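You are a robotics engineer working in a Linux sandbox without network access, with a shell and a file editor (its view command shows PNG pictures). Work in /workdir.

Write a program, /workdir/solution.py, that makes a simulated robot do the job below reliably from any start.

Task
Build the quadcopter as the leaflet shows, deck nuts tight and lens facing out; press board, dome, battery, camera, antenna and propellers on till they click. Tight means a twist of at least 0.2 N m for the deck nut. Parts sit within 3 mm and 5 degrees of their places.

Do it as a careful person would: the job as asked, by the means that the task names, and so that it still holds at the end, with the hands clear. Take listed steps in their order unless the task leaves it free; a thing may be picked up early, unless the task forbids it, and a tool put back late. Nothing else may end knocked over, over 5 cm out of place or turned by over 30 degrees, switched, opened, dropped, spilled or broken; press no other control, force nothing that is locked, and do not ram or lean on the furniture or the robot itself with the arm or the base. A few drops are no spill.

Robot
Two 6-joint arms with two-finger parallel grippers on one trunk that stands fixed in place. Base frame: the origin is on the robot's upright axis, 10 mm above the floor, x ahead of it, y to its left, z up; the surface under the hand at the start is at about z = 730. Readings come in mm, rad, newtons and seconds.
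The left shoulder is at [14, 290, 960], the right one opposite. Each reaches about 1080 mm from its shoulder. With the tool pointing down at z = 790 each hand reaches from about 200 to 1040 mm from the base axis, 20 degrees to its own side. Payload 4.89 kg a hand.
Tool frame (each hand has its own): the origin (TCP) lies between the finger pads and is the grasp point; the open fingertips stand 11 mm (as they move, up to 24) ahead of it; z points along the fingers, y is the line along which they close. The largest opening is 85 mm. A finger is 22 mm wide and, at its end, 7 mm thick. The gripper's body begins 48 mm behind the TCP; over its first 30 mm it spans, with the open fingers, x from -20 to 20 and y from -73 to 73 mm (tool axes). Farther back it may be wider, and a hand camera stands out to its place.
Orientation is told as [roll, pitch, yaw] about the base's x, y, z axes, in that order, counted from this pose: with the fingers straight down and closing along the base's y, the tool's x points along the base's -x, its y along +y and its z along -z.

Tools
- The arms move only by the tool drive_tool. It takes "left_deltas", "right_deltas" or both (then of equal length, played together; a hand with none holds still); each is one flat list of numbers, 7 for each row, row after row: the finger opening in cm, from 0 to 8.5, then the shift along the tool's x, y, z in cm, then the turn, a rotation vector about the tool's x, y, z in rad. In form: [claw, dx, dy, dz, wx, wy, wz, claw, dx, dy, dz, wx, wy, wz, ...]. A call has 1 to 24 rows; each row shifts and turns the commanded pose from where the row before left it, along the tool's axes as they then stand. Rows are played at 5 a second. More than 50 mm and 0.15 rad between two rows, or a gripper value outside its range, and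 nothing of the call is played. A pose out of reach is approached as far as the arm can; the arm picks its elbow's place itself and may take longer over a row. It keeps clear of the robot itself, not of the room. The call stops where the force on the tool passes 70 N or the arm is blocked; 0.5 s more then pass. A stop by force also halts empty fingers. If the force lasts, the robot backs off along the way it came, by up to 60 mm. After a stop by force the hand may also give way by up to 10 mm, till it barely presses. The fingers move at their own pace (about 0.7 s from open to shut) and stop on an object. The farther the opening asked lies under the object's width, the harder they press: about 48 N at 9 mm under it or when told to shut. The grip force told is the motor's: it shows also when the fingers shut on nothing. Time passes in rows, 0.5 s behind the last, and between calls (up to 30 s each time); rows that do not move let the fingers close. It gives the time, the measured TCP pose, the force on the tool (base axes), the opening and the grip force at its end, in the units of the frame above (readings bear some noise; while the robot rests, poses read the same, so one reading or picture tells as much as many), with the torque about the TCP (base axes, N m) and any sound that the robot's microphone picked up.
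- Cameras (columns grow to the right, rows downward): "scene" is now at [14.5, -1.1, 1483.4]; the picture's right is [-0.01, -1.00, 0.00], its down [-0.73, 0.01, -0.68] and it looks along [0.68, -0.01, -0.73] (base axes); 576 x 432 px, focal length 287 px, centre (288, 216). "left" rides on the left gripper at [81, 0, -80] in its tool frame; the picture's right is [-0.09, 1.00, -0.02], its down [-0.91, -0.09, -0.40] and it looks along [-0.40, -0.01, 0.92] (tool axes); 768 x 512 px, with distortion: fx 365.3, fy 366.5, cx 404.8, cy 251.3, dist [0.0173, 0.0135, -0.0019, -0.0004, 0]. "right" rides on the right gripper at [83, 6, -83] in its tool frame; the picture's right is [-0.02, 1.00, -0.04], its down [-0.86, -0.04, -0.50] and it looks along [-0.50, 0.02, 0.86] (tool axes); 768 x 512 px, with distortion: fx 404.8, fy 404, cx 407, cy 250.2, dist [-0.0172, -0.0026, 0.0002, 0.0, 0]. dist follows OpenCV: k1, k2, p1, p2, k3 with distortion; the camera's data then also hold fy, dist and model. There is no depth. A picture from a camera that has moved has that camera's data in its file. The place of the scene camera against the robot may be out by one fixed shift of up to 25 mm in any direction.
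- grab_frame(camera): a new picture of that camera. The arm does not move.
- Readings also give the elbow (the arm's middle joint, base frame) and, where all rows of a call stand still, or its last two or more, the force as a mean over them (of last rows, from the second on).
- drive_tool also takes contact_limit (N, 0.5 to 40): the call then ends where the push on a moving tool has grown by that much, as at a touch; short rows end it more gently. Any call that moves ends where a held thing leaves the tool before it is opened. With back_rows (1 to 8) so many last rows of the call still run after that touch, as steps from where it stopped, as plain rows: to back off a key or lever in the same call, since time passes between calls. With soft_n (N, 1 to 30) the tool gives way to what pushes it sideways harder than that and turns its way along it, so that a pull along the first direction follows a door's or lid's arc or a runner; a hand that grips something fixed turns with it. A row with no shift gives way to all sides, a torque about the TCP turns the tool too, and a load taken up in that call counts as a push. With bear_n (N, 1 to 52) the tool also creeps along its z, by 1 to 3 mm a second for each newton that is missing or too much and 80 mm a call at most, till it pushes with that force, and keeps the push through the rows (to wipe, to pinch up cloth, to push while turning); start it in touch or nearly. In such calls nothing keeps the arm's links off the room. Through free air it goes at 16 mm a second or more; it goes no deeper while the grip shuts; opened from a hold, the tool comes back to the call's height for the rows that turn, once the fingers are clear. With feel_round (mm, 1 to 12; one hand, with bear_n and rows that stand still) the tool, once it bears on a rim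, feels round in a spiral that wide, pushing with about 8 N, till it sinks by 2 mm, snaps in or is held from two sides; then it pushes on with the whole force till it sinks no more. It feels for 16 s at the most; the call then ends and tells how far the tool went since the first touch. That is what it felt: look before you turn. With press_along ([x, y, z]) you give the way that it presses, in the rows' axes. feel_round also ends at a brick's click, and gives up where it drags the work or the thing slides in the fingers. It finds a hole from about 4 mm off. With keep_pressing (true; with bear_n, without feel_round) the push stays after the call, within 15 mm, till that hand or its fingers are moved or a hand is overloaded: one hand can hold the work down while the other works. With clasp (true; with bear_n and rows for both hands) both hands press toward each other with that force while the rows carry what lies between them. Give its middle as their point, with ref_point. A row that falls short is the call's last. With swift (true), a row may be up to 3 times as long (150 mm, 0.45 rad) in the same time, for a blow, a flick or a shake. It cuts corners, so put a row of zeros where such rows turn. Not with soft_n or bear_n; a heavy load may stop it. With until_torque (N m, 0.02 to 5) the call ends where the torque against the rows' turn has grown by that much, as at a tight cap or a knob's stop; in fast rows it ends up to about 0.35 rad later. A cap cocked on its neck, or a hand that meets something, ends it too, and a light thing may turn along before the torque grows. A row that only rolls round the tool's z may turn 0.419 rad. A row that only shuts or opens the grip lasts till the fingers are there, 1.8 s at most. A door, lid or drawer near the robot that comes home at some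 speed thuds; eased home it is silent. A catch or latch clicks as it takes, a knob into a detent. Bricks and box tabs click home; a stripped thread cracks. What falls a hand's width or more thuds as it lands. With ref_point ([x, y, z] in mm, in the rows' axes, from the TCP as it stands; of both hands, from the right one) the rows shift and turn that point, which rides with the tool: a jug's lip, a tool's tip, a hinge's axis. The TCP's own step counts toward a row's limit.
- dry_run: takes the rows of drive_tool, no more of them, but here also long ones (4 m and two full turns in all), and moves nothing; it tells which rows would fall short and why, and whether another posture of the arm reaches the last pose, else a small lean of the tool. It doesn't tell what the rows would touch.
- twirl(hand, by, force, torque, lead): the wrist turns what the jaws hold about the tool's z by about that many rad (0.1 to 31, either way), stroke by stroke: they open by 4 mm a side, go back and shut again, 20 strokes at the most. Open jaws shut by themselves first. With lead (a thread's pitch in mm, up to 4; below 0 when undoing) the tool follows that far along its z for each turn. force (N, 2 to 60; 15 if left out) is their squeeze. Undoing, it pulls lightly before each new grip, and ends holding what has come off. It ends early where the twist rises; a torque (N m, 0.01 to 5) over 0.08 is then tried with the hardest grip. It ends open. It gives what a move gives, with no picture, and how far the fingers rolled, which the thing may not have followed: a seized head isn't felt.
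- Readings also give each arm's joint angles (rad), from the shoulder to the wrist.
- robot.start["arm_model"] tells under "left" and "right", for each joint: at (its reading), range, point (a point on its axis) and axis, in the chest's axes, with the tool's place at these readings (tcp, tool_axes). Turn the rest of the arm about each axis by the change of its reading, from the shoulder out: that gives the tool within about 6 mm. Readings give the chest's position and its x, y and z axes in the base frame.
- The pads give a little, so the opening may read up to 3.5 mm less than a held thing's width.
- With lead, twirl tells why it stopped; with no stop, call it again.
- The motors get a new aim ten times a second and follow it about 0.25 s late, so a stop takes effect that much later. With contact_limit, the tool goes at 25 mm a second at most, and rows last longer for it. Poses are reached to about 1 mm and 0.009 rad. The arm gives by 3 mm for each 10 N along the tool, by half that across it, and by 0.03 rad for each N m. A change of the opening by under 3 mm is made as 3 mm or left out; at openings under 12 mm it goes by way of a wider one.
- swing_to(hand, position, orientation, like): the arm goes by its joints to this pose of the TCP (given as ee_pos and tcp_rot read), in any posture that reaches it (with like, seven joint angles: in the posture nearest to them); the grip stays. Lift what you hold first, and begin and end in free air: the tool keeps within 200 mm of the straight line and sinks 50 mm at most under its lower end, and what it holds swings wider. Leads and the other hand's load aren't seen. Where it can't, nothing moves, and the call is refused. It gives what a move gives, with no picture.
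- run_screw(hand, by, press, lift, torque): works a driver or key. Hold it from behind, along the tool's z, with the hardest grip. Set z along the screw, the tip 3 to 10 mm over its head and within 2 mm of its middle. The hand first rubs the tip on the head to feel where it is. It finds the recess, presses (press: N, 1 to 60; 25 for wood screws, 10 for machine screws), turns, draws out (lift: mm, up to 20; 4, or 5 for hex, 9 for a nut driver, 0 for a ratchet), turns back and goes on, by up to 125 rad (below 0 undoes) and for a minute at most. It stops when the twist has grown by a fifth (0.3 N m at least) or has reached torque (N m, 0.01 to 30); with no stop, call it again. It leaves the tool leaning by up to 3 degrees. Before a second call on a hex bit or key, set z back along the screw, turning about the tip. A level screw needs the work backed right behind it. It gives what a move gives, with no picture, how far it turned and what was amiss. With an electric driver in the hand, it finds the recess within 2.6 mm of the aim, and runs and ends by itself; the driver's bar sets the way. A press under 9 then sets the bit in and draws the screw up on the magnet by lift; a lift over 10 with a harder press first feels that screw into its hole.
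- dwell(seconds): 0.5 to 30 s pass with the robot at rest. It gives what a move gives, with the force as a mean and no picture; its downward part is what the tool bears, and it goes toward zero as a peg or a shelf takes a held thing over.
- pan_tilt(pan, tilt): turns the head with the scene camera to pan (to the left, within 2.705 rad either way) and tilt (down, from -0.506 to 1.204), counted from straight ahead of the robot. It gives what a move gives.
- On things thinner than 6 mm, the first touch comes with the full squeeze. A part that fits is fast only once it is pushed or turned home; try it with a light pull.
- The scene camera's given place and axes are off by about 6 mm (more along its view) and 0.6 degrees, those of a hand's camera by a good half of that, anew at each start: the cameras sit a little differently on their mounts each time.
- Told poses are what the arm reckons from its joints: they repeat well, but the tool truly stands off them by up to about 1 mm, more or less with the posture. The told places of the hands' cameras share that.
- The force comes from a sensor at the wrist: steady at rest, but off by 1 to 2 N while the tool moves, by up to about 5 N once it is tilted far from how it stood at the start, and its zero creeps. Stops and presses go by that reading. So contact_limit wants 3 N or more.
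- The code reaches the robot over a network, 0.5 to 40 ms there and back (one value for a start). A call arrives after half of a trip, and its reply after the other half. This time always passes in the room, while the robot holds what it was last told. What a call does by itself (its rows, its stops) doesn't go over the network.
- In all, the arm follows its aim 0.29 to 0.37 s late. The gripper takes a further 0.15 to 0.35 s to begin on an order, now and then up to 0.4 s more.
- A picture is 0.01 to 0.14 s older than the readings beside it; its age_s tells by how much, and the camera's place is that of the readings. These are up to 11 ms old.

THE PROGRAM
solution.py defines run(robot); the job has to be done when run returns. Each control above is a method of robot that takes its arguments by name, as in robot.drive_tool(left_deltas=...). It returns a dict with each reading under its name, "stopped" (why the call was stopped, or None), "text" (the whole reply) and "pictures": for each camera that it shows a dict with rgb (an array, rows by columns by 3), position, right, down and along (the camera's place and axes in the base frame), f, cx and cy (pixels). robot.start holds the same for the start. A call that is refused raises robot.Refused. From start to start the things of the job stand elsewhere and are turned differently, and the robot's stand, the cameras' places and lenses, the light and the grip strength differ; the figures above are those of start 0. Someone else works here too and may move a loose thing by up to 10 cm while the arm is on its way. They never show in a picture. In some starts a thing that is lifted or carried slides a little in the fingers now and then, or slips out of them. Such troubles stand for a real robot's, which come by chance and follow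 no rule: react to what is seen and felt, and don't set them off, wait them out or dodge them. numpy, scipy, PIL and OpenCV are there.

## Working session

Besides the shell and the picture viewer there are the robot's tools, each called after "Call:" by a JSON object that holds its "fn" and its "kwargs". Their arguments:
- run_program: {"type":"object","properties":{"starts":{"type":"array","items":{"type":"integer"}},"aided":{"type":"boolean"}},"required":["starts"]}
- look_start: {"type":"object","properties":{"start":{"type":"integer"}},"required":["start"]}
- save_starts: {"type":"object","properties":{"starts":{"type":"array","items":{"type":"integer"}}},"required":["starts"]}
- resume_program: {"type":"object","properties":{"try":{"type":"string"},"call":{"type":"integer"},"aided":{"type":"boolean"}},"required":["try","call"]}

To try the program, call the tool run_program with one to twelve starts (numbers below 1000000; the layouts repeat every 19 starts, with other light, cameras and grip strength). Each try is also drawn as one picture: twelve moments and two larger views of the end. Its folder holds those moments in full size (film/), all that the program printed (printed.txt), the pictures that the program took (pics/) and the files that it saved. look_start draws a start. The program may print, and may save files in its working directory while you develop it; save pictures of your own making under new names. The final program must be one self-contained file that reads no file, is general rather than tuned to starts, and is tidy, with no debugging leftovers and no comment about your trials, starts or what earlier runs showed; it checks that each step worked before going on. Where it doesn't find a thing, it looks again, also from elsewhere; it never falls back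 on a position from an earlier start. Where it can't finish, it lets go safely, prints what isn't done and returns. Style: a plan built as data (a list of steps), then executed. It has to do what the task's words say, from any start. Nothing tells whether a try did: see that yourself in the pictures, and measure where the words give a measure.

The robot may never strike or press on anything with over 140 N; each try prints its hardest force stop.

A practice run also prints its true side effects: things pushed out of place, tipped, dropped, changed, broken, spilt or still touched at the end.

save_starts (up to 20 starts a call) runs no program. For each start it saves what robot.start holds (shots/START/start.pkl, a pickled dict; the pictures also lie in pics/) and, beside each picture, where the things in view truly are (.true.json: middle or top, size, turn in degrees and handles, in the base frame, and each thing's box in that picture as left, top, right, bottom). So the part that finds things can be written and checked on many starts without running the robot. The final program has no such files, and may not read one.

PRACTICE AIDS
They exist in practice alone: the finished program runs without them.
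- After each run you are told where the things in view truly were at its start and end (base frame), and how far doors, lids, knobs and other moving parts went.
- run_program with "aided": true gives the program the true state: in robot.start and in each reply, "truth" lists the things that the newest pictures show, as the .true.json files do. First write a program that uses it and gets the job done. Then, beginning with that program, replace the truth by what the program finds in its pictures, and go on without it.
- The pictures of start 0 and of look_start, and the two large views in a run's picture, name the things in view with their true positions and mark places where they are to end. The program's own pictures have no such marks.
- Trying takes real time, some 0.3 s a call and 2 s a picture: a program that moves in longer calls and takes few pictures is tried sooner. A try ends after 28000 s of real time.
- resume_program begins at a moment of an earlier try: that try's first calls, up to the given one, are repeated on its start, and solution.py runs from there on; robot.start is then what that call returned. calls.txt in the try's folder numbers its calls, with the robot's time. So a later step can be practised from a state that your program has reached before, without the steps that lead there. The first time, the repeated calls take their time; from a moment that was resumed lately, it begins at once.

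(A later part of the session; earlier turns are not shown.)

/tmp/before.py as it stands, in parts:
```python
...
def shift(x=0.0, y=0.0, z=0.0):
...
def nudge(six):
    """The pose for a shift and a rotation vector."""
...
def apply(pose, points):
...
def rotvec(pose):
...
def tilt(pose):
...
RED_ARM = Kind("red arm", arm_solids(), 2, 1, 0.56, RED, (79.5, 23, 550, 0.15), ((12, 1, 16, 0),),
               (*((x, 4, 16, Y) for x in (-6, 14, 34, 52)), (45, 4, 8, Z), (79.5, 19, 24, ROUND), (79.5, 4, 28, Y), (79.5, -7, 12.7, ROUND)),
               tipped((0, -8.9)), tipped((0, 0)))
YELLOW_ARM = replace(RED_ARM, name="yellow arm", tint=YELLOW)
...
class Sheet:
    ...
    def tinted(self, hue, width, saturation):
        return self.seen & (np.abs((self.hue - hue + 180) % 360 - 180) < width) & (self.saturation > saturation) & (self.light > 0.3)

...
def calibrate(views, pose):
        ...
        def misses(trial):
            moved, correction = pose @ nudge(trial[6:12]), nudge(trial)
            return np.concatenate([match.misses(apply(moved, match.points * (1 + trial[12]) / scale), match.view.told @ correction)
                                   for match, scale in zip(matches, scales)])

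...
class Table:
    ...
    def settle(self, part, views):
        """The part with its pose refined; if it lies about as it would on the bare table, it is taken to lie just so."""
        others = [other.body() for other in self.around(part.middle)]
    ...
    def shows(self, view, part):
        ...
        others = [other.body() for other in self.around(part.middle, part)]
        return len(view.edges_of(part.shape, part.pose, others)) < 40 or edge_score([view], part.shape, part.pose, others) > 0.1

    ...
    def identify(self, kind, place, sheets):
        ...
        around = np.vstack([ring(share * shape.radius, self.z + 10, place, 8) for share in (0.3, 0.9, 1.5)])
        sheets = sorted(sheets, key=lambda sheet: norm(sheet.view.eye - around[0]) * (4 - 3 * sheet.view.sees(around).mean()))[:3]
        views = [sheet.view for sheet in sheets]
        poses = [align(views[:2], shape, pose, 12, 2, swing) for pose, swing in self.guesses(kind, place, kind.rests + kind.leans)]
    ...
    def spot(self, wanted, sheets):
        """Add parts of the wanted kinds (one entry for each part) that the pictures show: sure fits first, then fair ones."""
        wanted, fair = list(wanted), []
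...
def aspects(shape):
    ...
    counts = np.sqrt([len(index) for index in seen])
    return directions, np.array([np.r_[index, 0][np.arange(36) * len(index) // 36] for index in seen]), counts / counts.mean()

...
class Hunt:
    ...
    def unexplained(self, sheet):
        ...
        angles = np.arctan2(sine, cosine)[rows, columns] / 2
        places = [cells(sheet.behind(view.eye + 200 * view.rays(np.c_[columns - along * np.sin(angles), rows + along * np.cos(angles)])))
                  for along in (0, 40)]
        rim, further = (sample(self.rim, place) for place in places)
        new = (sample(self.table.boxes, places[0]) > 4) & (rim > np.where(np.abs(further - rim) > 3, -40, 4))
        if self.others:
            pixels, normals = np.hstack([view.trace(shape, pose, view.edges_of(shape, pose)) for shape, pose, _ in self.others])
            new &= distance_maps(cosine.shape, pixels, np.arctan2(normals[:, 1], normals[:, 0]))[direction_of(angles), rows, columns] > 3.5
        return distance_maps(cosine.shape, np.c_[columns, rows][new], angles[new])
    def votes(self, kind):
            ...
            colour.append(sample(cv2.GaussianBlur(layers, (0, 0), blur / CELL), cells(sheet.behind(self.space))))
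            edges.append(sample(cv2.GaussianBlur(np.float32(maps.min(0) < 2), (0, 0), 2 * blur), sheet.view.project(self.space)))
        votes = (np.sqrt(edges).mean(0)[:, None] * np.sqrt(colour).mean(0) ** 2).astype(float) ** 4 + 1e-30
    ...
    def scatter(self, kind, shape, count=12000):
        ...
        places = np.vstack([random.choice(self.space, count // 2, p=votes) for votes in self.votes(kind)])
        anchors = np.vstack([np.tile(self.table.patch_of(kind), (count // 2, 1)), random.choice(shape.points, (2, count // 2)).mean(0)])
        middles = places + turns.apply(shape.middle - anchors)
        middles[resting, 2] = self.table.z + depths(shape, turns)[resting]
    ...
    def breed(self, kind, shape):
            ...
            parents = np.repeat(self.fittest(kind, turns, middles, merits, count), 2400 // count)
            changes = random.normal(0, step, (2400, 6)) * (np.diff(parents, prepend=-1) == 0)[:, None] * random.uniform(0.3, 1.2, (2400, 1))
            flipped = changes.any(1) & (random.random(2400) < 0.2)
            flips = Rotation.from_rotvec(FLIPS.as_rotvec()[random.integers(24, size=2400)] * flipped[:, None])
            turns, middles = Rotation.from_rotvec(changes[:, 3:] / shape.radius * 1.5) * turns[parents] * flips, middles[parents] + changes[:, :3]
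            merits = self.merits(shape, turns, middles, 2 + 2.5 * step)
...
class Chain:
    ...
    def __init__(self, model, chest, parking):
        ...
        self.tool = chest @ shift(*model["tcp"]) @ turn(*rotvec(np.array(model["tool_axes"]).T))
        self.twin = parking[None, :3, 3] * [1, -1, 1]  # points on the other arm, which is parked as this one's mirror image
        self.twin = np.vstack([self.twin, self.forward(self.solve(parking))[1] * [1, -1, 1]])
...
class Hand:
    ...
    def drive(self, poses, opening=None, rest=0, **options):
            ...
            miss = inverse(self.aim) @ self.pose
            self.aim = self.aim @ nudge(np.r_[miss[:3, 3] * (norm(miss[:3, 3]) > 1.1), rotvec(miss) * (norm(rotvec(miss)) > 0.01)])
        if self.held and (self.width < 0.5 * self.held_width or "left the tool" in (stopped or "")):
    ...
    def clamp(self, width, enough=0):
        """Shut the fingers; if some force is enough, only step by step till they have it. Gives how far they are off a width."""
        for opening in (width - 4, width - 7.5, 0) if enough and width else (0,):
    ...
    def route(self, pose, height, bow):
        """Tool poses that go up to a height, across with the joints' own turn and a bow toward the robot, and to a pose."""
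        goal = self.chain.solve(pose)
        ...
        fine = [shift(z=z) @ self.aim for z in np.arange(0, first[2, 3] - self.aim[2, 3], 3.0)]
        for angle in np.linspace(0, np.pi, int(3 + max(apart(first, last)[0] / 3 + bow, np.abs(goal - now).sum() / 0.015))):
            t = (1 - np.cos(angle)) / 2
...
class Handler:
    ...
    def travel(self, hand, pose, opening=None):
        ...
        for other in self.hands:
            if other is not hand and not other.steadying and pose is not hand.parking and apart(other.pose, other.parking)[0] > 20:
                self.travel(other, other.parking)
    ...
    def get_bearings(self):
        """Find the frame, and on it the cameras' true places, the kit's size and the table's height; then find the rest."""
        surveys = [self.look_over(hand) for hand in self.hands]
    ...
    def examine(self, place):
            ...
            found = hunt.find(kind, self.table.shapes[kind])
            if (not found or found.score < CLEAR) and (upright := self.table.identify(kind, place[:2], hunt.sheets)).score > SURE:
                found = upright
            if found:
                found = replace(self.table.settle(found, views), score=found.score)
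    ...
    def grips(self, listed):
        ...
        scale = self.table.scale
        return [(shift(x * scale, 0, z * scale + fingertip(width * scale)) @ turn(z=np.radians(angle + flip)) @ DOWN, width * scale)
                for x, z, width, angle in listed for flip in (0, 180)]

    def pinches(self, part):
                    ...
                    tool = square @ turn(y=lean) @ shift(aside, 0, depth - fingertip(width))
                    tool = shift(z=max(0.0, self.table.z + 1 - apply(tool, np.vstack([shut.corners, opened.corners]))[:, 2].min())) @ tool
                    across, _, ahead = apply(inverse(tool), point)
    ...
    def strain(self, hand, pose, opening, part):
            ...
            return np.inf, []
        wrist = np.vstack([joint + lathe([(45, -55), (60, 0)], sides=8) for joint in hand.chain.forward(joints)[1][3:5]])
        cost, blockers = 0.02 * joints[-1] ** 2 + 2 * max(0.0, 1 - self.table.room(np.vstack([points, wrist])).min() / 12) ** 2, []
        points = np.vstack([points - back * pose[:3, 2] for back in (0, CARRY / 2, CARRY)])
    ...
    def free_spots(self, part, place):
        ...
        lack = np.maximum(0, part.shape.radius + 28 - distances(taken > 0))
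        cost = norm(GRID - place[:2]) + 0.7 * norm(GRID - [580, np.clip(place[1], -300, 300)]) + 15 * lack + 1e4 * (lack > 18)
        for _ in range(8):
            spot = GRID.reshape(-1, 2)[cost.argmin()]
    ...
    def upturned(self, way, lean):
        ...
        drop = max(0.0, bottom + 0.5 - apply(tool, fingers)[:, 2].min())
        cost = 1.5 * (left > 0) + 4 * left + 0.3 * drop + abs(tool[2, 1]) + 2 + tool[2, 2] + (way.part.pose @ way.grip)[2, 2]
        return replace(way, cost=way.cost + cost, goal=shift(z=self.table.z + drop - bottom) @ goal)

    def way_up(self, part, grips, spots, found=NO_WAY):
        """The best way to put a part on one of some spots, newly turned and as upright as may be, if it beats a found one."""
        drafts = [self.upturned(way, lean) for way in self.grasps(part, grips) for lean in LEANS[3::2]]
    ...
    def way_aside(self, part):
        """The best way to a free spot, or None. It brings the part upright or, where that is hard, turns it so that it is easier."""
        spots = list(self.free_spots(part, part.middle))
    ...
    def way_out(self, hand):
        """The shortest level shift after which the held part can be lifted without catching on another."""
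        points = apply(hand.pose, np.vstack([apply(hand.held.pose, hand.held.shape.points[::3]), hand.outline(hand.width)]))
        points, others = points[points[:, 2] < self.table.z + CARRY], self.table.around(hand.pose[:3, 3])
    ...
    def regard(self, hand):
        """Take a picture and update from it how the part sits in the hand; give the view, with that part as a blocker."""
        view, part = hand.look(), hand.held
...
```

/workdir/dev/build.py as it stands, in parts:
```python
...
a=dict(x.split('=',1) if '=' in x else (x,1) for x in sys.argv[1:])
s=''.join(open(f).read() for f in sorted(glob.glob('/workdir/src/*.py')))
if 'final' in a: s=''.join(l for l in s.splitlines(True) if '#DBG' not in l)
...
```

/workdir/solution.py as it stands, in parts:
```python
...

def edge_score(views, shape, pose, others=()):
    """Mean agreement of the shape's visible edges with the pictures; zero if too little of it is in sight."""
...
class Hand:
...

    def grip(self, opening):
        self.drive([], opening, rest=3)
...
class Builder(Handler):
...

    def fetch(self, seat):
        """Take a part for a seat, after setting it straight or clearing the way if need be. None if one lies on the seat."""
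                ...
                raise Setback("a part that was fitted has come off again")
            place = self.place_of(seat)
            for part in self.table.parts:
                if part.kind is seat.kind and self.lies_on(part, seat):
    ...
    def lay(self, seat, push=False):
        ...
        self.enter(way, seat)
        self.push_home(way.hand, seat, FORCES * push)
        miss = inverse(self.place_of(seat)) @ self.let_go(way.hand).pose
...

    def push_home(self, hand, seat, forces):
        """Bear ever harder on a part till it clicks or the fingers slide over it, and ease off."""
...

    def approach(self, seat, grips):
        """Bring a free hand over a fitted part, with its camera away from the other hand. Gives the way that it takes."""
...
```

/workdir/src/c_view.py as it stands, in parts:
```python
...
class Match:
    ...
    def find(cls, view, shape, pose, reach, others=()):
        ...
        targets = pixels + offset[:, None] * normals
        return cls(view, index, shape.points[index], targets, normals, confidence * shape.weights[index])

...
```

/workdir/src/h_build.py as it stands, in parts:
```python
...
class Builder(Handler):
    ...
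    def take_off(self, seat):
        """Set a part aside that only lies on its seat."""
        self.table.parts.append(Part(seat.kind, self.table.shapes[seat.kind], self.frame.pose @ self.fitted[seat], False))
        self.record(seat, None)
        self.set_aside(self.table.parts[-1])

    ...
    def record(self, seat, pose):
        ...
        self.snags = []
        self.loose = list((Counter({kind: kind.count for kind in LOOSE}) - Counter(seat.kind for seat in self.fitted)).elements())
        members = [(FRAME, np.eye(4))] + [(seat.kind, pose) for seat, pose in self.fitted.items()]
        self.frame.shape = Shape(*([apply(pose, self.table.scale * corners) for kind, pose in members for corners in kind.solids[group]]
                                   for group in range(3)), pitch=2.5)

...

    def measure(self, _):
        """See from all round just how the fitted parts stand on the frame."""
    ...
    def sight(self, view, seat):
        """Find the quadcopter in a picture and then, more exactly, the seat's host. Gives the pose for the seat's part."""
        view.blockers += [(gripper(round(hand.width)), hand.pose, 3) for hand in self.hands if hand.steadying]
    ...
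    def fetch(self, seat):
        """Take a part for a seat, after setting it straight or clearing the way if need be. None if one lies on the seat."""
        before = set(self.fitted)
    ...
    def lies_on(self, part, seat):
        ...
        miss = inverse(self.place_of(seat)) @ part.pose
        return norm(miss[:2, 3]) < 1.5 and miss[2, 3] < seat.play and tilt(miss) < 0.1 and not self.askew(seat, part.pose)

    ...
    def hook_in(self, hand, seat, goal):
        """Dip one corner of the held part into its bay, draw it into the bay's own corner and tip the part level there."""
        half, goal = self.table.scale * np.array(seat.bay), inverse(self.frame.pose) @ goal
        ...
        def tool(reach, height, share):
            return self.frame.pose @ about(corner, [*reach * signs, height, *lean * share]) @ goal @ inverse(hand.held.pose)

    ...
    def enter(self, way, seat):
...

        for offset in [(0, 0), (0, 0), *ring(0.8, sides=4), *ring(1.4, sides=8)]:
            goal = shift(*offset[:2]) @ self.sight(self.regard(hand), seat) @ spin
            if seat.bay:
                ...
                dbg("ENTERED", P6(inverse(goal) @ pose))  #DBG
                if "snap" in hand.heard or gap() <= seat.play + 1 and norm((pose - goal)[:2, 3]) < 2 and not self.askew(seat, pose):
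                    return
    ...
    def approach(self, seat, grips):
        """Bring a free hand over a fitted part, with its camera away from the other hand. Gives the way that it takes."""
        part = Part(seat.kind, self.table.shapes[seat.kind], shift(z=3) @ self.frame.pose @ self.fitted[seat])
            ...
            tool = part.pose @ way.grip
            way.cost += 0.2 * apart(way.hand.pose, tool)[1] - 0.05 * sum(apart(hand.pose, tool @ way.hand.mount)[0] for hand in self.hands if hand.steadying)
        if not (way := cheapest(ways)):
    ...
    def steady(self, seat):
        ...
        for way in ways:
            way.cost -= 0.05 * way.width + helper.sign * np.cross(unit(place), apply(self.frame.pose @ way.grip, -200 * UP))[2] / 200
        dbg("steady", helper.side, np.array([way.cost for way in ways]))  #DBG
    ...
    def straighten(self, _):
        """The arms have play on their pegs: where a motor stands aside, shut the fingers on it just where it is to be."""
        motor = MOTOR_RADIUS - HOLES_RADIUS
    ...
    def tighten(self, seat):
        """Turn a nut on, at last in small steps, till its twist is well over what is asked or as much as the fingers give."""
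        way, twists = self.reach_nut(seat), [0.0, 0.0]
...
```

```bash
cd /workdir && python dev/build.py final && python -c "
import ast;print(ast.dump(ast.parse(open('/tmp/before.py').read()))==ast.dump(ast.parse(open('solution.py').read())))" && cat > /tmp/e4.py <<'EOF'
exec(open('/workdir/dev/ed.py').read())
sub('b_parts','''(45, 4, 8, Z), (79.5, 19, 24, ROUND),''','''(45, 4, 8, Z),
                (79.5, 19, 24, ROUND),''')
sub('d_table','''        return self.seen & (np.abs((self.hue - hue + 180) % 360 - 180) < width) & (self''','''        off = np.abs((self.hue - hue + 180) % 360 - 180)
        return self.seen & (off < width) & (self''')
sub('e_find','''(1 + trial[12]) / scale), match.view.told @ correction)
                                   for match''','''(1 + trial[12]) / scale),
                                                match.view.told @ correction) for match''')
sub('e_find','''The part with its pose refined; if it lies about as it would on the bare table, it is taken to lie just so.''','''The part with its pose refined. If it lies about as on the bare table, it is taken to lie just so.''')
sub('e_find','''        return len(view.edges_of(part.shape, part.pose, others)) < 40 or edge_score''','''        hidden = len(view.edges_of(part.shape, part.pose, others)) < 40
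        return hidden or edge_score''')
sub('e_find','''        sheets = sorted(sheets, key=lambda sheet: norm(sheet.view.eye - around[0]) * (4 - 3 * sheet.view.sees(around).mean()))[:3]
''','''        ranks = {sheet: norm(sheet.view.eye - around[0]) * (4 - 3 * sheet.view.sees(around).mean()) for sheet in sheets}
        sheets = sorted(sheets, key=ranks.get)[:3]
''')
sub('e_find','''Add parts of the wanted kinds (one entry for each part) that the pictures show: sure fits first, then fair ones.''','''Add the wanted parts (a kind for each) that the pictures show: sure fits first, then fair ones.''')
sub('e_hunt','''    return directions, np.array([np.r_[index, 0][np.arange(36) * len(index) // 36] for index in seen]), counts''','''    templates = np.array([np.r_[index, 0][np.arange(36) * len(index) // 36] for index in seen])
    return directions, templates, counts''')
sub('e_hunt','''        places = [cells(sheet.behind(view.eye + 200 * view.rays(np.c_[columns - along * np.sin(angles), rows + along * np.cos(angles)])))
                  for along in (0, 40)]
''','''        rays = [view.rays(np.c_[columns - along * np.sin(angles), rows + along * np.cos(angles)]) for along in (0, 40)]
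        places = [cells(sheet.behind(view.eye + 200 * ray)) for ray in rays]
''')
sub('e_hunt','''view.edges_of(shape, pose)) for shape, pose, _ in self.others])''','''view.edges_of(shape, pose))
                                         for shape, pose, _ in self.others])''')
sub('e_hunt','''            edges.append(sample(cv2.GaussianBlur(np.float32(maps.min(0) < 2), (0, 0), 2 * blur), sheet.view.project(self.space)))''','''            density = cv2.GaussianBlur(np.float32(maps.min(0) < 2), (0, 0), 2 * blur)
            edges.append(sample(density, sheet.view.project(self.space)))''')
sub('e_hunt','''(count // 2, 1)), random.choice''','''(count // 2, 1)),
                             random.choice''')
sub('e_hunt','''            changes = random.normal(0, step, (2400, 6)) * (np.diff(parents, prepend=-1) == 0)[:, None] * random''','''            varied = np.diff(parents, prepend=-1) == 0
            changes = random.normal(0, step, (2400, 6)) * varied[:, None] * random''')
sub('e_hunt','''            turns, middles = Rotation.from_rotvec(changes[:, 3:] / shape.radius * 1.5) * turns[parents] * flips, middles[parents] + changes[:, :3]''','''            turns = Rotation.from_rotvec(changes[:, 3:] / shape.radius * 1.5) * turns[parents] * flips
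            middles = middles[parents] + changes[:, :3]''')
sub('f_hand','''# points on the other arm, which is parked as this one's mirror image''','''# points on the other arm, parked as this one's mirror image''')
sub('f_hand','''            self.aim = self.aim @ nudge(np.r_[miss[:3, 3] * (norm(miss[:3, 3]) > 1.1), rotvec(miss) * (norm(rotvec(miss)) > 0.01)])''','''            step, spin = miss[:3, 3], rotvec(miss)
            self.aim = self.aim @ nudge(np.r_[step * (norm(step) > 1.1), spin * (norm(spin) > 0.01)])''')
sub('f_hand','''Shut the fingers; if some force is enough, only step by step till they have it. Gives how far they are off a width.''','''Shut the fingers, step by step if some force is enough. Gives how far they are off a width.''')
sub('f_hand','''Tool poses that go up to a height, across with the joints' own turn and a bow toward the robot, and to a pose.''','''Tool poses up to a height, across with the joints' own turn and a bow toward the robot, and to a pose.''')
sub('f_hand','''        for angle in np.linspace(0, np.pi, int(3 + max(apart(first, last)[0] / 3 + bow, np.abs(goal - now).sum() / 0.015))):''','''        count = int(3 + max(apart(first, last)[0] / 3 + bow, np.abs(goal - now).sum() / 0.015))
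        for angle in np.linspace(0, np.pi, count):''')
sub('g_handle','''            if other is not hand and not other.steadying and pose is not hand.parking and apart(other.pose, other.parking)[0] > 20:''','''            idle = other is not hand and not other.steadying
            if idle and pose is not hand.parking and apart(other.pose, other.parking)[0] > 20:''')
sub('g_handle','''Find the frame, and on it the cameras' true places, the kit's size and the table's height; then find the rest.''','''Find the frame, and by it the cameras' true places, the kit's size and the table's height; then the rest.''')
sub('g_handle','''            if (not found or found.score < CLEAR) and (upright := self.table.identify(kind, place[:2], hunt.sheets)).score > SURE:
                found = upright
''','''            if not found or found.score < CLEAR:
                upright = self.table.identify(kind, place[:2], hunt.sheets)
                found = upright if upright.score > SURE else found
''')
sub('g_handle','''@ DOWN, width * scale)
                for x, z, width, angle in listed''','''@ DOWN,
                 width * scale) for x, z, width, angle in listed''')
sub('g_handle','''                    tool = shift(z=max(0.0, self.table.z + 1 - apply(tool, np.vstack([shut.corners, opened.corners]))[:, 2].min())) @ tool''','''                    lowest = apply(tool, np.vstack([shut.corners, opened.corners]))[:, 2].min()
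                    tool = shift(z=max(0.0, self.table.z + 1 - lowest)) @ tool''')
sub('g_handle','''sides=8) for joint in hand''','''sides=8)
                           for joint in hand''')
sub('g_handle','''        cost, blockers = 0.02 * joints[-1] ** 2 + 2 * max(0.0, 1 - self.table.room(np.vstack([points, wrist])).min() / 12) ** 2, []''','''        room = self.table.room(np.vstack([points, wrist])).min()
        cost, blockers = 0.02 * joints[-1] ** 2 + 2 * max(0.0, 1 - room / 12) ** 2, []''')
sub('g_handle','''np.clip(place[1], -300, 300)]) + 15 * lack''','''np.clip(place[1], -300, 300)])
        cost += 15 * lack''')
sub('g_handle','''0.3 * drop + abs(tool[2, 1])''','''0.3 * drop
        cost += abs(tool[2, 1])''')
sub('g_handle','''The best way to put a part on one of some spots, newly turned and as upright as may be, if it beats a found one.''','''The best way to put a part on one of some spots, as upright as may be, if it beats a found one.''')
sub('g_handle','''The best way to a free spot, or None. It brings the part upright or, where that is hard, turns it so that it is easier.''','''The best way to a free spot, or None. It brings the part upright, or else turns it to make that easier.''')
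sub('g_handle','''        points = apply(hand.pose, np.vstack([apply(hand.held.pose, hand.held.shape.points[::3]), hand.outline(hand.width)]))''','''        load = apply(hand.held.pose, hand.held.shape.points[::3])
        points = apply(hand.pose, np.vstack([load, hand.outline(hand.width)]))''')
sub('g_handle','''Take a picture and update from it how the part sits in the hand; give the view, with that part as a blocker.''','''See how the part sits in the hand now. Gives the view, with that part as a blocker.''')
sub('h_build','''        self.table.parts.append(Part(seat.kind, self.table.shapes[seat.kind], self.frame.pose @ self.fitted[seat], False))
        self.record(seat, None)
        self.set_aside(self.table.parts[-1])''','''        part = Part(seat.kind, self.table.shapes[seat.kind], self.frame.pose @ self.fitted[seat], False)
        self.record(seat, None)
        self.table.parts.append(part)
        self.set_aside(part)''')
sub('h_build','''        self.loose = list((Counter({kind: kind.count for kind in LOOSE}) - Counter(seat.kind for seat in self.fitted)).elements())''','''        used = Counter(seat.kind for seat in self.fitted)
        self.loose = [kind for kind in LOOSE for _ in range(kind.count - used[kind])]''')
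sub('h_build','''        self.frame.shape = Shape(*([apply(pose, self.table.scale * corners) for kind, pose in members for corners in kind.solids[group]]
                                   for group in range(3)), pitch=2.5)''','''        groups = [[apply(pose, self.table.scale * corners) for kind, pose in members for corners in kind.solids[group]]
                  for group in range(3)]
        self.frame.shape = Shape(*groups, pitch=2.5)''')
sub('h_build','''Find the quadcopter in a picture and then, more exactly, the seat's host. Gives the pose for the seat's part.''','''Find the quadcopter in a picture and then, more exactly, the seat's host. Gives the seat's pose.''')
sub('h_build','''Take a part for a seat, after setting it straight or clearing the way if need be. None if one lies on the seat.''','''Take a part for a seat, after righting it or clearing the way if need be. None if one lies on the seat.''')
sub('h_build','''        return norm(miss[:2, 3]) < 1.5 and miss[2, 3] < seat.play and tilt(miss) < 0.1 and not self.askew''','''        near = norm(miss[:2, 3]) < 1.5 and miss[2, 3] < seat.play
        return near and tilt(miss) < 0.1 and not self.askew''')
sub('h_build','''Dip one corner of the held part into its bay, draw it into the bay's own corner and tip the part level there.''','''Dip one corner of the held part into its bay, draw it into the bay's corner and tip the part level.''')
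sub('h_build','''            return self.frame.pose @ about(corner, [*reach * signs, height, *lean * share]) @ goal''','''            dip = about(corner, [*reach * signs, height, *lean * share])
            return self.frame.pose @ dip @ goal''')
sub('h_build','''                if "snap" in hand.heard or gap() <= seat.play + 1 and norm((pose - goal)[:2, 3]) < 2 and not self.askew(seat, pose):''','''                near = gap() <= seat.play + 1 and norm((pose - goal)[:2, 3]) < 2
                if "snap" in hand.heard or near and not self.askew(seat, pose):''')
sub('h_build','''Bring a free hand over a fitted part, with its camera away from the other hand. Gives the way that it takes.''','''Bring a free hand over a fitted part, with its camera away from the other hand. Gives its way.''')
sub('h_build','''            way.cost += 0.2 * apart(way.hand.pose, tool)[1] - 0.05 * sum(apart(hand.pose, tool @ way.hand.mount)[0] for hand in self.hands if hand.steadying)''','''            room = sum(apart(hand.pose, tool @ way.hand.mount)[0] for hand in self.hands if hand.steadying)
            way.cost += 0.2 * apart(way.hand.pose, tool)[1] - 0.05 * room''')
sub('h_build','''            way.cost -= 0.05 * way.width + helper.sign * np.cross(unit(place), apply(self.frame.pose @ way.grip, -200 * UP))[2] / 200''','''            wrist = apply(self.frame.pose @ way.grip, -200 * UP)
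            way.cost -= 0.05 * way.width + helper.sign * np.cross(unit(place), wrist)[2] / 200''')
sub('h_build','''The arms have play on their pegs: where a motor stands aside, shut the fingers on it just where it is to be.''','''The arms have play on their pegs: where a motor stands aside, shut the fingers on it where it is to be.''')
sub('h_build','''Turn a nut on, at last in small steps, till its twist is well over what is asked or as much as the fingers give.''','''Turn a nut on, at last in small steps, till its twist is well over what is asked.''')
EOF
python /tmp/e4.py; grep -n "way = cheapest(self.onward(way, place" -B3 -A3 src/h_build.py
```

```text
2352 lines
True
232-                    return self.record(seat, part.pose)
233-            grasps = [way for part in parts if part.kind is seat.kind and part.upright
234-                      for way in self.grasps(part, self.grips(part.kind.grips))]
235:            way = cheapest(self.onward(way, place @ spin, 0.004 * norm((place @ spin @ way.grip @ way.hand.mount - self.frame.pose)[:2, 3]))
236-                           for way in sorted(grasps, key=lambda way: way.cost)[:8] for spin in self.spins(seat))
237-            if way and not way.blockers:
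238-                cramp = min(grasp.cost for grasp in grasps)
```

```bash
cd /workdir && cat > /tmp/e5.py <<'EOF'
exec(open('/workdir/dev/ed.py').read())
sub('h_build','''            way = cheapest(self.onward(way, place @ spin, 0.004 * norm((place @ spin @ way.grip @ way.hand.mount - self.frame.pose)[:2, 3]))
                           for way in sorted(grasps, key=lambda way: way.cost)[:8] for spin in self.spins(seat))
''','''            way = self.way_on(seat, grasps)
''')
sub('h_build','''            place = self.place_of(seat)
            for part in self.table.parts:''','''            for part in self.table.parts:''')
sub('h_build','''    def fetch(self, seat):''','''    def way_on(self, seat, grasps):
        """The best way from one of some grasps to a seat, or None. The hand's camera should end over the frame."""
        ways = []
        for way, spin in itertools.product(sorted(grasps, key=lambda way: way.cost)[:8], self.spins(seat)):
            goal = self.place_of(seat) @ spin
            aside = norm((goal @ way.grip @ way.hand.mount - self.frame.pose)[:2, 3])
            ways.append(self.onward(way, goal, 0.004 * aside))
        return cheapest(ways)

    def fetch(self, seat):''')
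EOF
python /tmp/e5.py; python dev/wrap.py; python dev/build.py final; python - <<'EOF'
import ast,re,collections
s=open('/workdir/solution.py').read();t=ast.parse(s)
names=collections.Counter(re.findall(r'[A-Za-z_]\w*',s))
d=set()
for n in ast.walk(t):
    if isinstance(n,(ast.FunctionDef,ast.ClassDef)): d.add(n.name)
    if isinstance(n,ast.Name) and isinstance(n.ctx,ast.Store): d.add(n.id)
    if isinstance(n,ast.Attribute) and isinstance(n.ctx,ast.Store): d.add(n.attr)
    if isinstance(n,ast.alias): d.add(n.asname or n.name)
print('once',[x for x in d if names[x]<2])
used={n.id for n in ast.walk(t) if isinstance(n,ast.Name) and isinstance(n.ctx,ast.Load)}|{n.attr for n in ast.walk(t) if isinstance(n,ast.Attribute) and isinstance(n.ctx,ast.Load)}
print('never loaded',d-used)
for f in ast.walk(t):
    if isinstance(f,ast.FunctionDef):
        st={n.id for n in ast.walk(f) if isinstance(n,ast.Name) and isinstance(n.ctx,ast.Store)}|{a.arg for a in f.args.args}
        ld={n.id for n in ast.walk(f) if isinstance(n,ast.Name) and isinstance(n.ctx,ast.Load)}
        if st-ld-{'_','self','cls'}: print(f.name,st-ld)
import builtins
print('undefined',{n.id for n in ast.walk(t) if isinstance(n,ast.Name)}-d-set(dir(builtins))-{a.arg for n in ast.walk(t) if isinstance(n,ast.arguments) for a in n.args+n.kwonlyargs+[x for x in (n.vararg,n.kwarg) if x]})
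EOF
grep -n "soft_n\|refine(" solution.py | cut -c1-140; head -12 solution.py
```

```text
2387 lines
once ['field']
never loaded {'_', 'run', 'field'}
push_home {'self', 'seat'}
undefined {'setback'}
505:def refine(views, bodies, spread, reaches=(3, 2, 1.5), others=(), axes=None, prior=None):
637:    pose = refine([view], [(sized_frame(scale), pose)], (3, 3, 3, 0.01, 0.01, 0.05))
832:            pose = refine(views, [(part.shape, pose)], LEANING, others=others)
836:            pose, rests = refine(views, [(part.shape, resting)], RESTING, others=others), True
1070:        pose = refine(self.views, [(shape, pose)], (3, 3, 3, 0.15, 0.15, 0.15), others=self.others)
1240:        if stopped or "bear_n" in options or "soft_n" in options:
1733:        found = refine([view], [(part.shape, pose)], (1, 0.001, 1, 1e-5, 1e-5, 1e-5), axes=pads)
1739:                slid = refine([view], [(part.shape, slid)], (1, 2, 0.3, 0.002, twist, 0.1), axes=pads, prior=pose)
1996:        found = refine(views, [(shape, pose)], RESTING, reaches, self.bodies(seat))
2027:        found = refine(views, [(shape, found)], (0.1, 0.1, 2, 0.003, 0.003, 0.05), (5, 3, 2, 1.5), others)
import itertools
from collections import Counter
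from dataclasses import dataclass, field, replace
from functools import cache

import cv2
import numpy as np
from scipy.spatial import ConvexHull
from scipy.spatial.transform import Rotation

# ----------------------------------------------------------------------------
# Poses: 4 x 4 matrices, in mm and rad
```

```bash
cd /workdir && cat > /tmp/e6.py <<'EOF'
exec(open('/workdir/dev/ed.py').read())
import re,glob
sub('a_geom','import itertools\n','''"""Build the quadcopter kit with two hands.

The parts are found by fitting their shapes to the edges in the hand cameras' pictures. The plan at the end of this
file lists the leaflet's steps. Each step checks its outcome by sight, touch or sound; after a setback the hands get
clear, the table is looked over again, and the first step that is not done is tried afresh.
"""
import itertools
''')
sub('a_geom','dataclass, field, replace','dataclass, replace')
sub('f_hand',' or "soft_n" in options','')
cut('c_view','def refine(','def edge_score','''def refine(views, shape, pose, spread, reaches=(3, 2, 1.5), others=(), axes=None, prior=None):
    """Move a shape on to the pictures' edges and give its pose.
    The spread is the uncertainty of the prior pose, along and about the axes."""
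    prior = pose if prior is None else prior
    pivot = pivot_of(shape, prior, axes)
    start = inverse(pivot) @ pose @ inverse(prior) @ pivot
    six = np.r_[start[:3, 3], rotvec(start)]
    spread = np.asarray(spread, float)
    for reach in reaches:
        matches = [Match.find(view, shape, about(pivot, six) @ prior, reach, others) for view in views]
        matches = [match for match in matches if match]
        if not matches:
            break

        def misses(trial):
            moved = about(pivot, trial) @ prior
            return np.concatenate([match.misses(apply(moved, match.points)) for match in matches])

        six = gauss_newton(misses, np.concatenate([match.weights for match in matches]), six, spread, reach / 3)
    return about(pivot, six) @ prior


''')
for f in glob.glob('/workdir/src/*.py'):
    s=open(f).read();t=re.sub(r'refine\((\[view\]|[\w.]+), \[\((.*?)\)\], ',r'refine(\1, \2, ',s);open(f,'w').write(t)
cut('h_build','    def push_home(','    def approach(','')
sub('h_build','self.push_home(way.hand, seat, ','way.hand.push_home(',2)
sub('f_hand','''    def grip(self, opening):''','''    def push_home(self, forces):
        """Bear ever harder on a part till it clicks or the fingers slide over it, and ease off."""
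        level = self.pose[2, 3]
        for force in forces:
            if "snap" not in self.heard and self.pose[2, 3] > level - 5:
                self.bear(force, 5)
                dbg("PRESS", force, self.pose[2, 3] - level, self.force, self.heard)  #DBG
        self.ease()

    def grip(self, opening):''')
EOF
python /tmp/e6.py; python dev/build.py final; grep -n "refine(" -A1 solution.py | cut -c1-150 | grep -v "^--"; grep -n "\.index\|index: " solution.py; python dev/build.py
```

```text
2389 lines
511:def refine(views, shape, pose, spread, reaches=(3, 2, 1.5), others=(), axes=None, prior=None):
512-    """Move a shape on to the pictures' edges and give its pose.
639:    pose = refine([view], sized_frame(scale), pose, (3, 3, 3, 0.01, 0.01, 0.05))
640-    return edge_score([view], sized_frame(scale), pose), scale, pose
834:            pose = refine(views, part.shape, pose, LEANING, others=others)
835-        lean = min((swivel(pose[:3, :3] @ rest[2, :3], UP) for rest in part.kind.rests), key=norm)
838:            pose, rests = refine(views, part.shape, resting, RESTING, others=others), True
839-        if part.kind is BOARD and len(views) > 2:
1072:        pose = refine(self.views, shape, pose, (3, 3, 3, 0.15, 0.15, 0.15), others=self.others)
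1073-        points = apply(pose, shape.points)
1743:        found = refine([view], part.shape, pose, (1, 0.001, 1, 1e-5, 1e-5, 1e-5), axes=pads)
1744-        score = edge_score([view], part.shape, found) / part.kind.crisp
1749:                slid = refine([view], part.shape, slid, (1, 2, 0.3, 0.002, twist, 0.1), axes=pads, prior=pose)
1750-                doubt = 0.05 + 0.03 * apart(found, slid)[0]
2006:        found = refine(views, shape, pose, RESTING, reaches, self.bodies(seat))
2007-        return found
2037:        found = refine(views, shape, found, (0.1, 0.1, 2, 0.003, 0.003, 0.05), (5, 3, 2, 1.5), others)
2038-        score, gap = edge_score(views, shape, found, others) / seat.kind.crisp, (found - self.place_of(seat))[2, 3]
445:    index: np.ndarray
2508 lines
```

```bash
cd /workdir && cat > /tmp/e7.py <<'EOF'
exec(open('/workdir/dev/ed.py').read())
sub('c_view','    index: np.ndarray\n','')
sub('c_view','cls(view, index, shape.points[index]','cls(view, shape.points[index]')
cut('h_build','        found = refine(views, shape, pose, RESTING, reaches','    def measure','''        return refine(views, shape, pose, RESTING, reaches, self.bodies(seat))

''')
EOF
python /tmp/e7.py; python dev/build.py
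```

```text
2505 lines
```

Call:
{"fn": "run_program", "kwargs": {"starts": [114,124,115,116,117,118]}}

```text
start 114: the program ran to its end; ended at 1626 s after 942 calls; force stops 0; side effects: none; picture: runs/050_start114/film.png
truly, at the start (base frame, mm): quadcopter frame middle [844.0, -77.0, 746.0], turned 83.0 degrees; red motor arm middle [693.0, 376.0, 747.0], turned 64.0 degrees; yellow motor arm middle [676.0, 30.0, 747.0], turned -19.0 degrees; red motor arm middle [772.0, 57.0, 747.0], turned -89.0 degrees; yellow motor arm middle [546.0, 11.0, 747.0], turned 93.0 degrees; deck plate middle [676.0, -112.0, 738.0], turned -135.0 degrees; deck nut middle [885.0, 272.0, 737.0], turned -125.0 degrees; deck nut middle [650.0, 262.0, 737.0], turned 72.0 degrees; flight board middle [847.0, 103.0, 736.0], turned -124.0 degrees; clear dome middle [572.0, -195.0, 747.0], turned -22.0 degrees; flight battery middle [740.0, -335.0, 741.0], turned 108.0 degrees; flight camera middle [778.0, -212.0, 741.0], turned -100.0 degrees; stub antenna middle [632.0, -422.0, 737.0], turned 111.0 degrees; red propeller middle [513.0, -283.0, 738.0], turned -89.0 degrees; yellow propeller middle [680.0, -251.0, 738.0], turned -25.0 degrees; red propeller middle [837.0, -305.0, 738.0], turned -93.0 degrees
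truly, at the end (base frame, mm): quadcopter frame middle [618.0, -13.0, 746.0], turned 23.0 degrees; red motor arm middle [646.0, 41.0, 753.0], turned 69.0 degrees; yellow motor arm middle [558.0, 2.0, 753.0], turned 159.0 degrees; red motor arm middle [597.0, -86.0, 753.0], turned -110.0 degrees; yellow motor arm middle [685.0, -48.0, 753.0], turned -22.0 degrees; deck plate middle [622.0, -22.0, 759.0], turned 23.0 degrees; deck nut middle [607.0, 12.0, 763.0], turned 84.0 degrees; deck nut middle [637.0, -58.0, 763.0], turned 24.0 degrees; clear dome middle [622.0, -22.0, 773.0], turned -31.0 degrees; flight battery middle [595.0, 39.0, 754.0], turned -157.0 degrees; flight camera middle [650.0, -88.0, 755.0], turned 23.0 degrees; stub antenna middle [585.0, 62.0, 761.0], turned 22.0 degrees; red propeller middle [584.0, -123.0, 775.0], turned -110.0 degrees; yellow propeller middle [522.0, 16.0, 776.0], turned 159.0 degrees; red propeller middle [660.0, 78.0, 777.0], turned -111.0 degrees; yellow propeller middle [721.0, -63.0, 775.0], turned -22.0 degrees
Setback: the frame has slipped out of the fingers
Setback: the deck nut is not where it was

start 124: the program ran to its end; ended at 1671 s after 985 calls; force stops 0; side effects: none; picture: runs/050_start124/film.png
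truly, at the start (base frame, mm): quadcopter frame middle [570.0, -70.0, 759.0], turned 129.0 degrees; red motor arm middle [568.0, 316.0, 760.0], turned -15.0 degrees; yellow motor arm middle [786.0, 101.0, 760.0], turned 33.0 degrees; red motor arm middle [431.0, 47.0, 760.0], turned 60.0 degrees; yellow motor arm middle [417.0, -78.0, 760.0], turned 39.0 degrees; deck plate middle [668.0, 189.0, 750.0], turned 173.0 degrees; deck nut middle [854.0, 169.0, 750.0], turned -104.0 degrees; deck nut middle [533.0, 57.0, 750.0], turned -98.0 degrees; flight board middle [526.0, -255.0, 749.0], turned -68.0 degrees; clear dome middle [656.0, -339.0, 760.0], turned -18.0 degrees; flight battery middle [641.0, -221.0, 753.0], turned 69.0 degrees; flight camera middle [573.0, -297.0, 754.0], turned 128.0 degrees; stub antenna middle [373.0, -378.0, 750.0], turned 3.0 degrees; red propeller middle [436.0, -299.0, 751.0], turned 99.0 degrees; yellow propeller middle [509.0, -174.0, 751.0], turned 127.0 degrees; red propeller middle [442.0, -480.0, 751.0], turned -170.0 degrees
truly, at the end (base frame, mm): quadcopter frame middle [581.0, -109.0, 759.0], turned 138.0 degrees; red motor arm middle [520.0, -105.0, 766.0], turned -178.0 degrees; yellow motor arm middle [584.0, -33.0, 766.0], turned 94.0 degrees; red motor arm middle [656.0, -97.0, 766.0], turned 4.0 degrees; yellow motor arm middle [592.0, -169.0, 766.0], turned -86.0 degrees; deck plate middle [588.0, -101.0, 772.0], turned 138.0 degrees; deck nut middle [563.0, -130.0, 776.0], turned -99.0 degrees; deck nut middle [613.0, -73.0, 776.0], turned -84.0 degrees; clear dome middle [588.0, -101.0, 786.0], turned -10.0 degrees; flight battery middle [543.0, -152.0, 767.0], turned -42.0 degrees; flight camera middle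 [635.0, -49.0, 768.0], turned 139.0 degrees; stub antenna middle [527.0, -170.0, 773.0], turned 18.0 degrees; red propeller middle [695.0, -95.0, 788.0], turned -176.0 degrees; yellow propeller middle [595.0, -208.0, 788.0], turned 94.0 degrees; red propeller middle [482.0, -107.0, 788.0], turned 2.0 degrees; yellow propeller middle [582.0, 5.0, 788.0], turned 94.0 degrees
Setback: the board has slipped out of the fingers

start 115: the program ran to its end; ended at 1535 s after 907 calls; force stops 0; side effects: none; picture: runs/050_start115/film.png
truly, at the start (base frame, mm): quadcopter frame middle [655.0, -160.0, 757.0], turned -99.0 degrees; red motor arm middle [653.0, 181.0, 759.0], turned 169.0 degrees; yellow motor arm middle [848.0, 115.0, 759.0], turned 97.0 degrees; red motor arm middle [527.0, -204.0, 759.0], turned -92.0 degrees; yellow motor arm middle [662.0, 84.0, 759.0], turned -85.0 degrees; deck plate middle [539.0, -61.0, 749.0], turned -160.0 degrees; deck nut middle [505.0, -626.0, 748.0], turned -174.0 degrees; deck nut middle [656.0, -18.0, 748.0], turned -118.0 degrees; flight board middle [724.0, -240.0, 747.0], turned 24.0 degrees; clear dome middle [500.0, -472.0, 758.0], turned -176.0 degrees; flight battery middle [430.0, -501.0, 752.0], turned 5.0 degrees; flight camera middle [529.0, -565.0, 752.0], turned -14.0 degrees; stub antenna middle [849.0, -156.0, 748.0], turned 77.0 degrees; red propeller middle [771.0, -300.0, 750.0], turned -5.0 degrees; yellow propeller middle [681.0, -562.0, 750.0], turned -7.0 degrees; red propeller middle [719.0, -476.0, 750.0], turned -123.0 degrees
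truly, at the end (base frame, mm): quadcopter frame middle [576.0, -152.0, 757.0], turned 173.0 degrees; red motor arm middle [523.0, -184.0, 764.0], turned -141.0 degrees; yellow motor arm middle [620.0, -196.0, 764.0], turned -51.0 degrees; red motor arm middle [631.0, -98.0, 764.0], turned 39.0 degrees; yellow motor arm middle [535.0, -87.0, 764.0], turned 128.0 degrees; deck plate middle [577.0, -142.0, 770.0], turned 173.0 degrees; deck nut middle [573.0, -180.0, 775.0], turned 25.0 degrees; deck nut middle [582.0, -103.0, 775.0], turned 125.0 degrees; clear dome middle [577.0, -142.0, 785.0], turned -88.0 degrees; flight battery middle [569.0, -209.0, 766.0], turned -7.0 degrees; flight camera middle [586.0, -70.0, 766.0], turned 172.0 degrees; stub antenna middle [566.0, -235.0, 772.0], turned -4.0 degrees; red propeller middle [493.0, -209.0, 787.0], turned -141.0 degrees; yellow propeller middle [645.0, -227.0, 787.0], turned -52.0 degrees; red propeller middle [662.0, -73.0, 787.0], turned -141.0 degrees; yellow propeller middle [511.0, -56.0, 787.0], turned -52.0 degrees
Setback: the board is not where it was

start 116: the program ran to its end; ended at 1600 s after 919 calls; force stops 0; side effects: none; picture: runs/050_start116/film.png
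truly, at the start (base frame, mm): quadcopter frame middle [619.0, -103.0, 746.0], turned -76.0 degrees; red motor arm middle [554.0, 371.0, 747.0], turned 15.0 degrees; yellow motor arm middle [751.0, 264.0, 747.0], turned 11.0 degrees; red motor arm middle [504.0, 43.0, 747.0], turned -92.0 degrees; yellow motor arm middle [633.0, 99.0, 747.0], turned -78.0 degrees; deck plate middle [732.0, 35.0, 745.0], turned -121.0 degrees; deck nut middle [802.0, 151.0, 737.0], turned -155.0 degrees; deck nut middle [502.0, -260.0, 737.0], turned 35.0 degrees; flight board middle [734.0, 19.0, 736.0], turned 162.0 degrees; clear dome middle [804.0, -70.0, 747.0], turned 168.0 degrees; flight battery middle [491.0, -190.0, 740.0], turned 63.0 degrees; flight camera middle [485.0, -101.0, 741.0], turned -102.0 degrees; stub antenna middle [658.0, 287.0, 737.0], turned 54.0 degrees; red propeller middle [607.0, -437.0, 738.0], turned -9.0 degrees; yellow propeller middle [609.0, -341.0, 738.0], turned 40.0 degrees; red propeller middle [735.0, -298.0, 738.0], turned -163.0 degrees
truly, at the end (base frame, mm): quadcopter frame middle [622.0, -120.0, 746.0], turned -165.0 degrees; red motor arm middle [587.0, -167.0, 752.0], turned -120.0 degrees; yellow motor arm middle [676.0, -142.0, 752.0], turned -29.0 degrees; red motor arm middle [651.0, -53.0, 752.0], turned 62.0 degrees; yellow motor arm middle [563.0, -78.0, 752.0], turned 150.0 degrees; deck plate middle [619.0, -110.0, 758.0], turned -165.0 degrees; deck nut middle [610.0, -75.0, 762.0], turned -114.0 degrees; deck nut middle [629.0, -145.0, 762.0], turned -14.0 degrees; clear dome middle [619.0, -110.0, 772.0], turned -117.0 degrees; flight battery middle [636.0, -172.0, 754.0], turned 15.0 degrees; flight camera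 middle [601.0, -44.0, 754.0], turned -165.0 degrees; stub antenna middle [643.0, -196.0, 760.0], turned 76.0 degrees; red propeller middle [569.0, -199.0, 774.0], turned -120.0 degrees; yellow propeller middle [530.0, -59.0, 774.0], turned 150.0 degrees; red propeller middle [668.0, -20.0, 774.0], turned -118.0 degrees; yellow propeller middle [709.0, -160.0, 774.0], turned -30.0 degrees
Setback: the battery has slipped out of the fingers

start 117: the program ran to its end; ended at 1394 s after 823 calls; force stops 0; side effects: none; picture: runs/050_start117/film.png
truly, at the start (base frame, mm): quadcopter frame middle [578.0, 87.0, 749.0], turned 84.0 degrees; red motor arm middle [666.0, 510.0, 750.0], turned 144.0 degrees; yellow motor arm middle [667.0, 207.0, 750.0], turned -105.0 degrees; red motor arm middle [759.0, 403.0, 750.0], turned 14.0 degrees; yellow motor arm middle [460.0, 288.0, 750.0], turned -2.0 degrees; deck plate middle [457.0, 159.0, 740.0], turned -179.0 degrees; deck nut middle [621.0, -41.0, 740.0], turned 60.0 degrees; deck nut middle [640.0, -234.0, 740.0], turned -94.0 degrees; flight board middle [821.0, 143.0, 739.0], turned 128.0 degrees; clear dome middle [521.0, -338.0, 749.0], turned 81.0 degrees; flight battery middle [721.0, -291.0, 743.0], turned -18.0 degrees; flight camera middle [526.0, -75.0, 744.0], turned 30.0 degrees; stub antenna middle [472.0, 66.0, 740.0], turned 121.0 degrees; red propeller middle [608.0, -112.0, 741.0], turned 90.0 degrees; yellow propeller middle [808.0, -219.0, 741.0], turned 53.0 degrees; red propeller middle [547.0, -251.0, 741.0], turned -35.0 degrees
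truly, at the end (base frame, mm): quadcopter frame middle [705.0, 16.0, 749.0], turned 26.0 degrees; red motor arm middle [688.0, -55.0, 755.0], turned -108.0 degrees; yellow motor arm middle [647.0, 28.0, 755.0], turned 162.0 degrees; red motor arm middle [730.0, 69.0, 755.0], turned 71.0 degrees; yellow motor arm middle [771.0, -14.0, 755.0], turned -19.0 degrees; deck plate middle [709.0, 8.0, 761.0], turned -154.0 degrees; deck nut middle [725.0, -26.0, 765.0], turned 22.0 degrees; deck nut middle [693.0, 40.0, 765.0], turned 78.0 degrees; clear dome middle [709.0, 8.0, 774.0], turned 106.0 degrees; flight battery middle [681.0, 65.0, 756.0], turned 26.0 degrees; flight camera middle [739.0, -54.0, 757.0], turned 25.0 degrees; stub antenna middle [670.0, 87.0, 762.0], turned 27.0 degrees; red propeller middle [676.0, -90.0, 777.0], turned -108.0 degrees; yellow propeller middle [806.0, -26.0, 777.0], turned -19.0 degrees; red propeller middle [743.0, 104.0, 777.0], turned 71.0 degrees; yellow propeller middle [612.0, 40.0, 777.0], turned 162.0 degrees

start 118: the program ran to its end; ended at 1407 s after 830 calls; force stops 0; side effects: none; picture: runs/050_start118/film.png
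truly, at the start (base frame, mm): quadcopter frame middle [668.0, 18.0, 754.0], turned -103.0 degrees; red motor arm middle [654.0, 407.0, 755.0], turned -37.0 degrees; yellow motor arm middle [641.0, 264.0, 761.0], turned -5.0 degrees; red motor arm middle [632.0, 205.0, 761.0], turned -9.0 degrees; yellow motor arm middle [553.0, 266.0, 755.0], turned 90.0 degrees; deck plate middle [824.0, 315.0, 746.0], turned -67.0 degrees; deck nut middle [722.0, 128.0, 745.0], turned 170.0 degrees; deck nut middle [858.0, 76.0, 745.0], turned -161.0 degrees; flight board middle [757.0, 100.0, 744.0], turned 92.0 degrees; clear dome middle [879.0, -63.0, 755.0], turned -167.0 degrees; flight battery middle [807.0, -388.0, 749.0], turned -98.0 degrees; flight camera middle [748.0, -140.0, 749.0], turned 147.0 degrees; stub antenna middle [559.0, 153.0, 745.0], turned 118.0 degrees; red propeller middle [796.0, -152.0, 747.0], turned 115.0 degrees; yellow propeller middle [580.0, -381.0, 747.0], turned 3.0 degrees; red propeller middle [743.0, -186.0, 747.0], turned -36.0 degrees
truly, at the end (base frame, mm): quadcopter frame middle [648.0, -31.0, 754.0], turned -153.0 degrees; red motor arm middle [623.0, -84.0, 760.0], turned -109.0 degrees; yellow motor arm middle [706.0, -43.0, 761.0], turned -18.0 degrees; red motor arm middle [663.0, 40.0, 760.0], turned 73.0 degrees; yellow motor arm middle [582.0, -2.0, 760.0], turned 161.0 degrees; deck plate middle [644.0, -23.0, 766.0], turned -153.0 degrees; deck nut middle [627.0, 10.0, 770.0], turned -42.0 degrees; deck nut middle [660.0, -55.0, 770.0], turned -86.0 degrees; clear dome middle [644.0, -22.0, 780.0], turned 130.0 degrees; flight battery middle [673.0, -80.0, 762.0], turned -152.0 degrees; flight camera middle [613.0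, 38.0, 762.0], turned -153.0 degrees; stub antenna middle [684.0, -101.0, 768.0], turned 84.0 degrees; red propeller middle [674.0, 76.0, 782.0], turned -107.0 degrees; yellow propeller middle [547.0, 10.0, 782.0], turned 161.0 degrees; red propeller middle [612.0, -120.0, 782.0], turned -109.0 degrees; yellow propeller middle [741.0, -54.0, 782.0], turned 162.0 degrees
```

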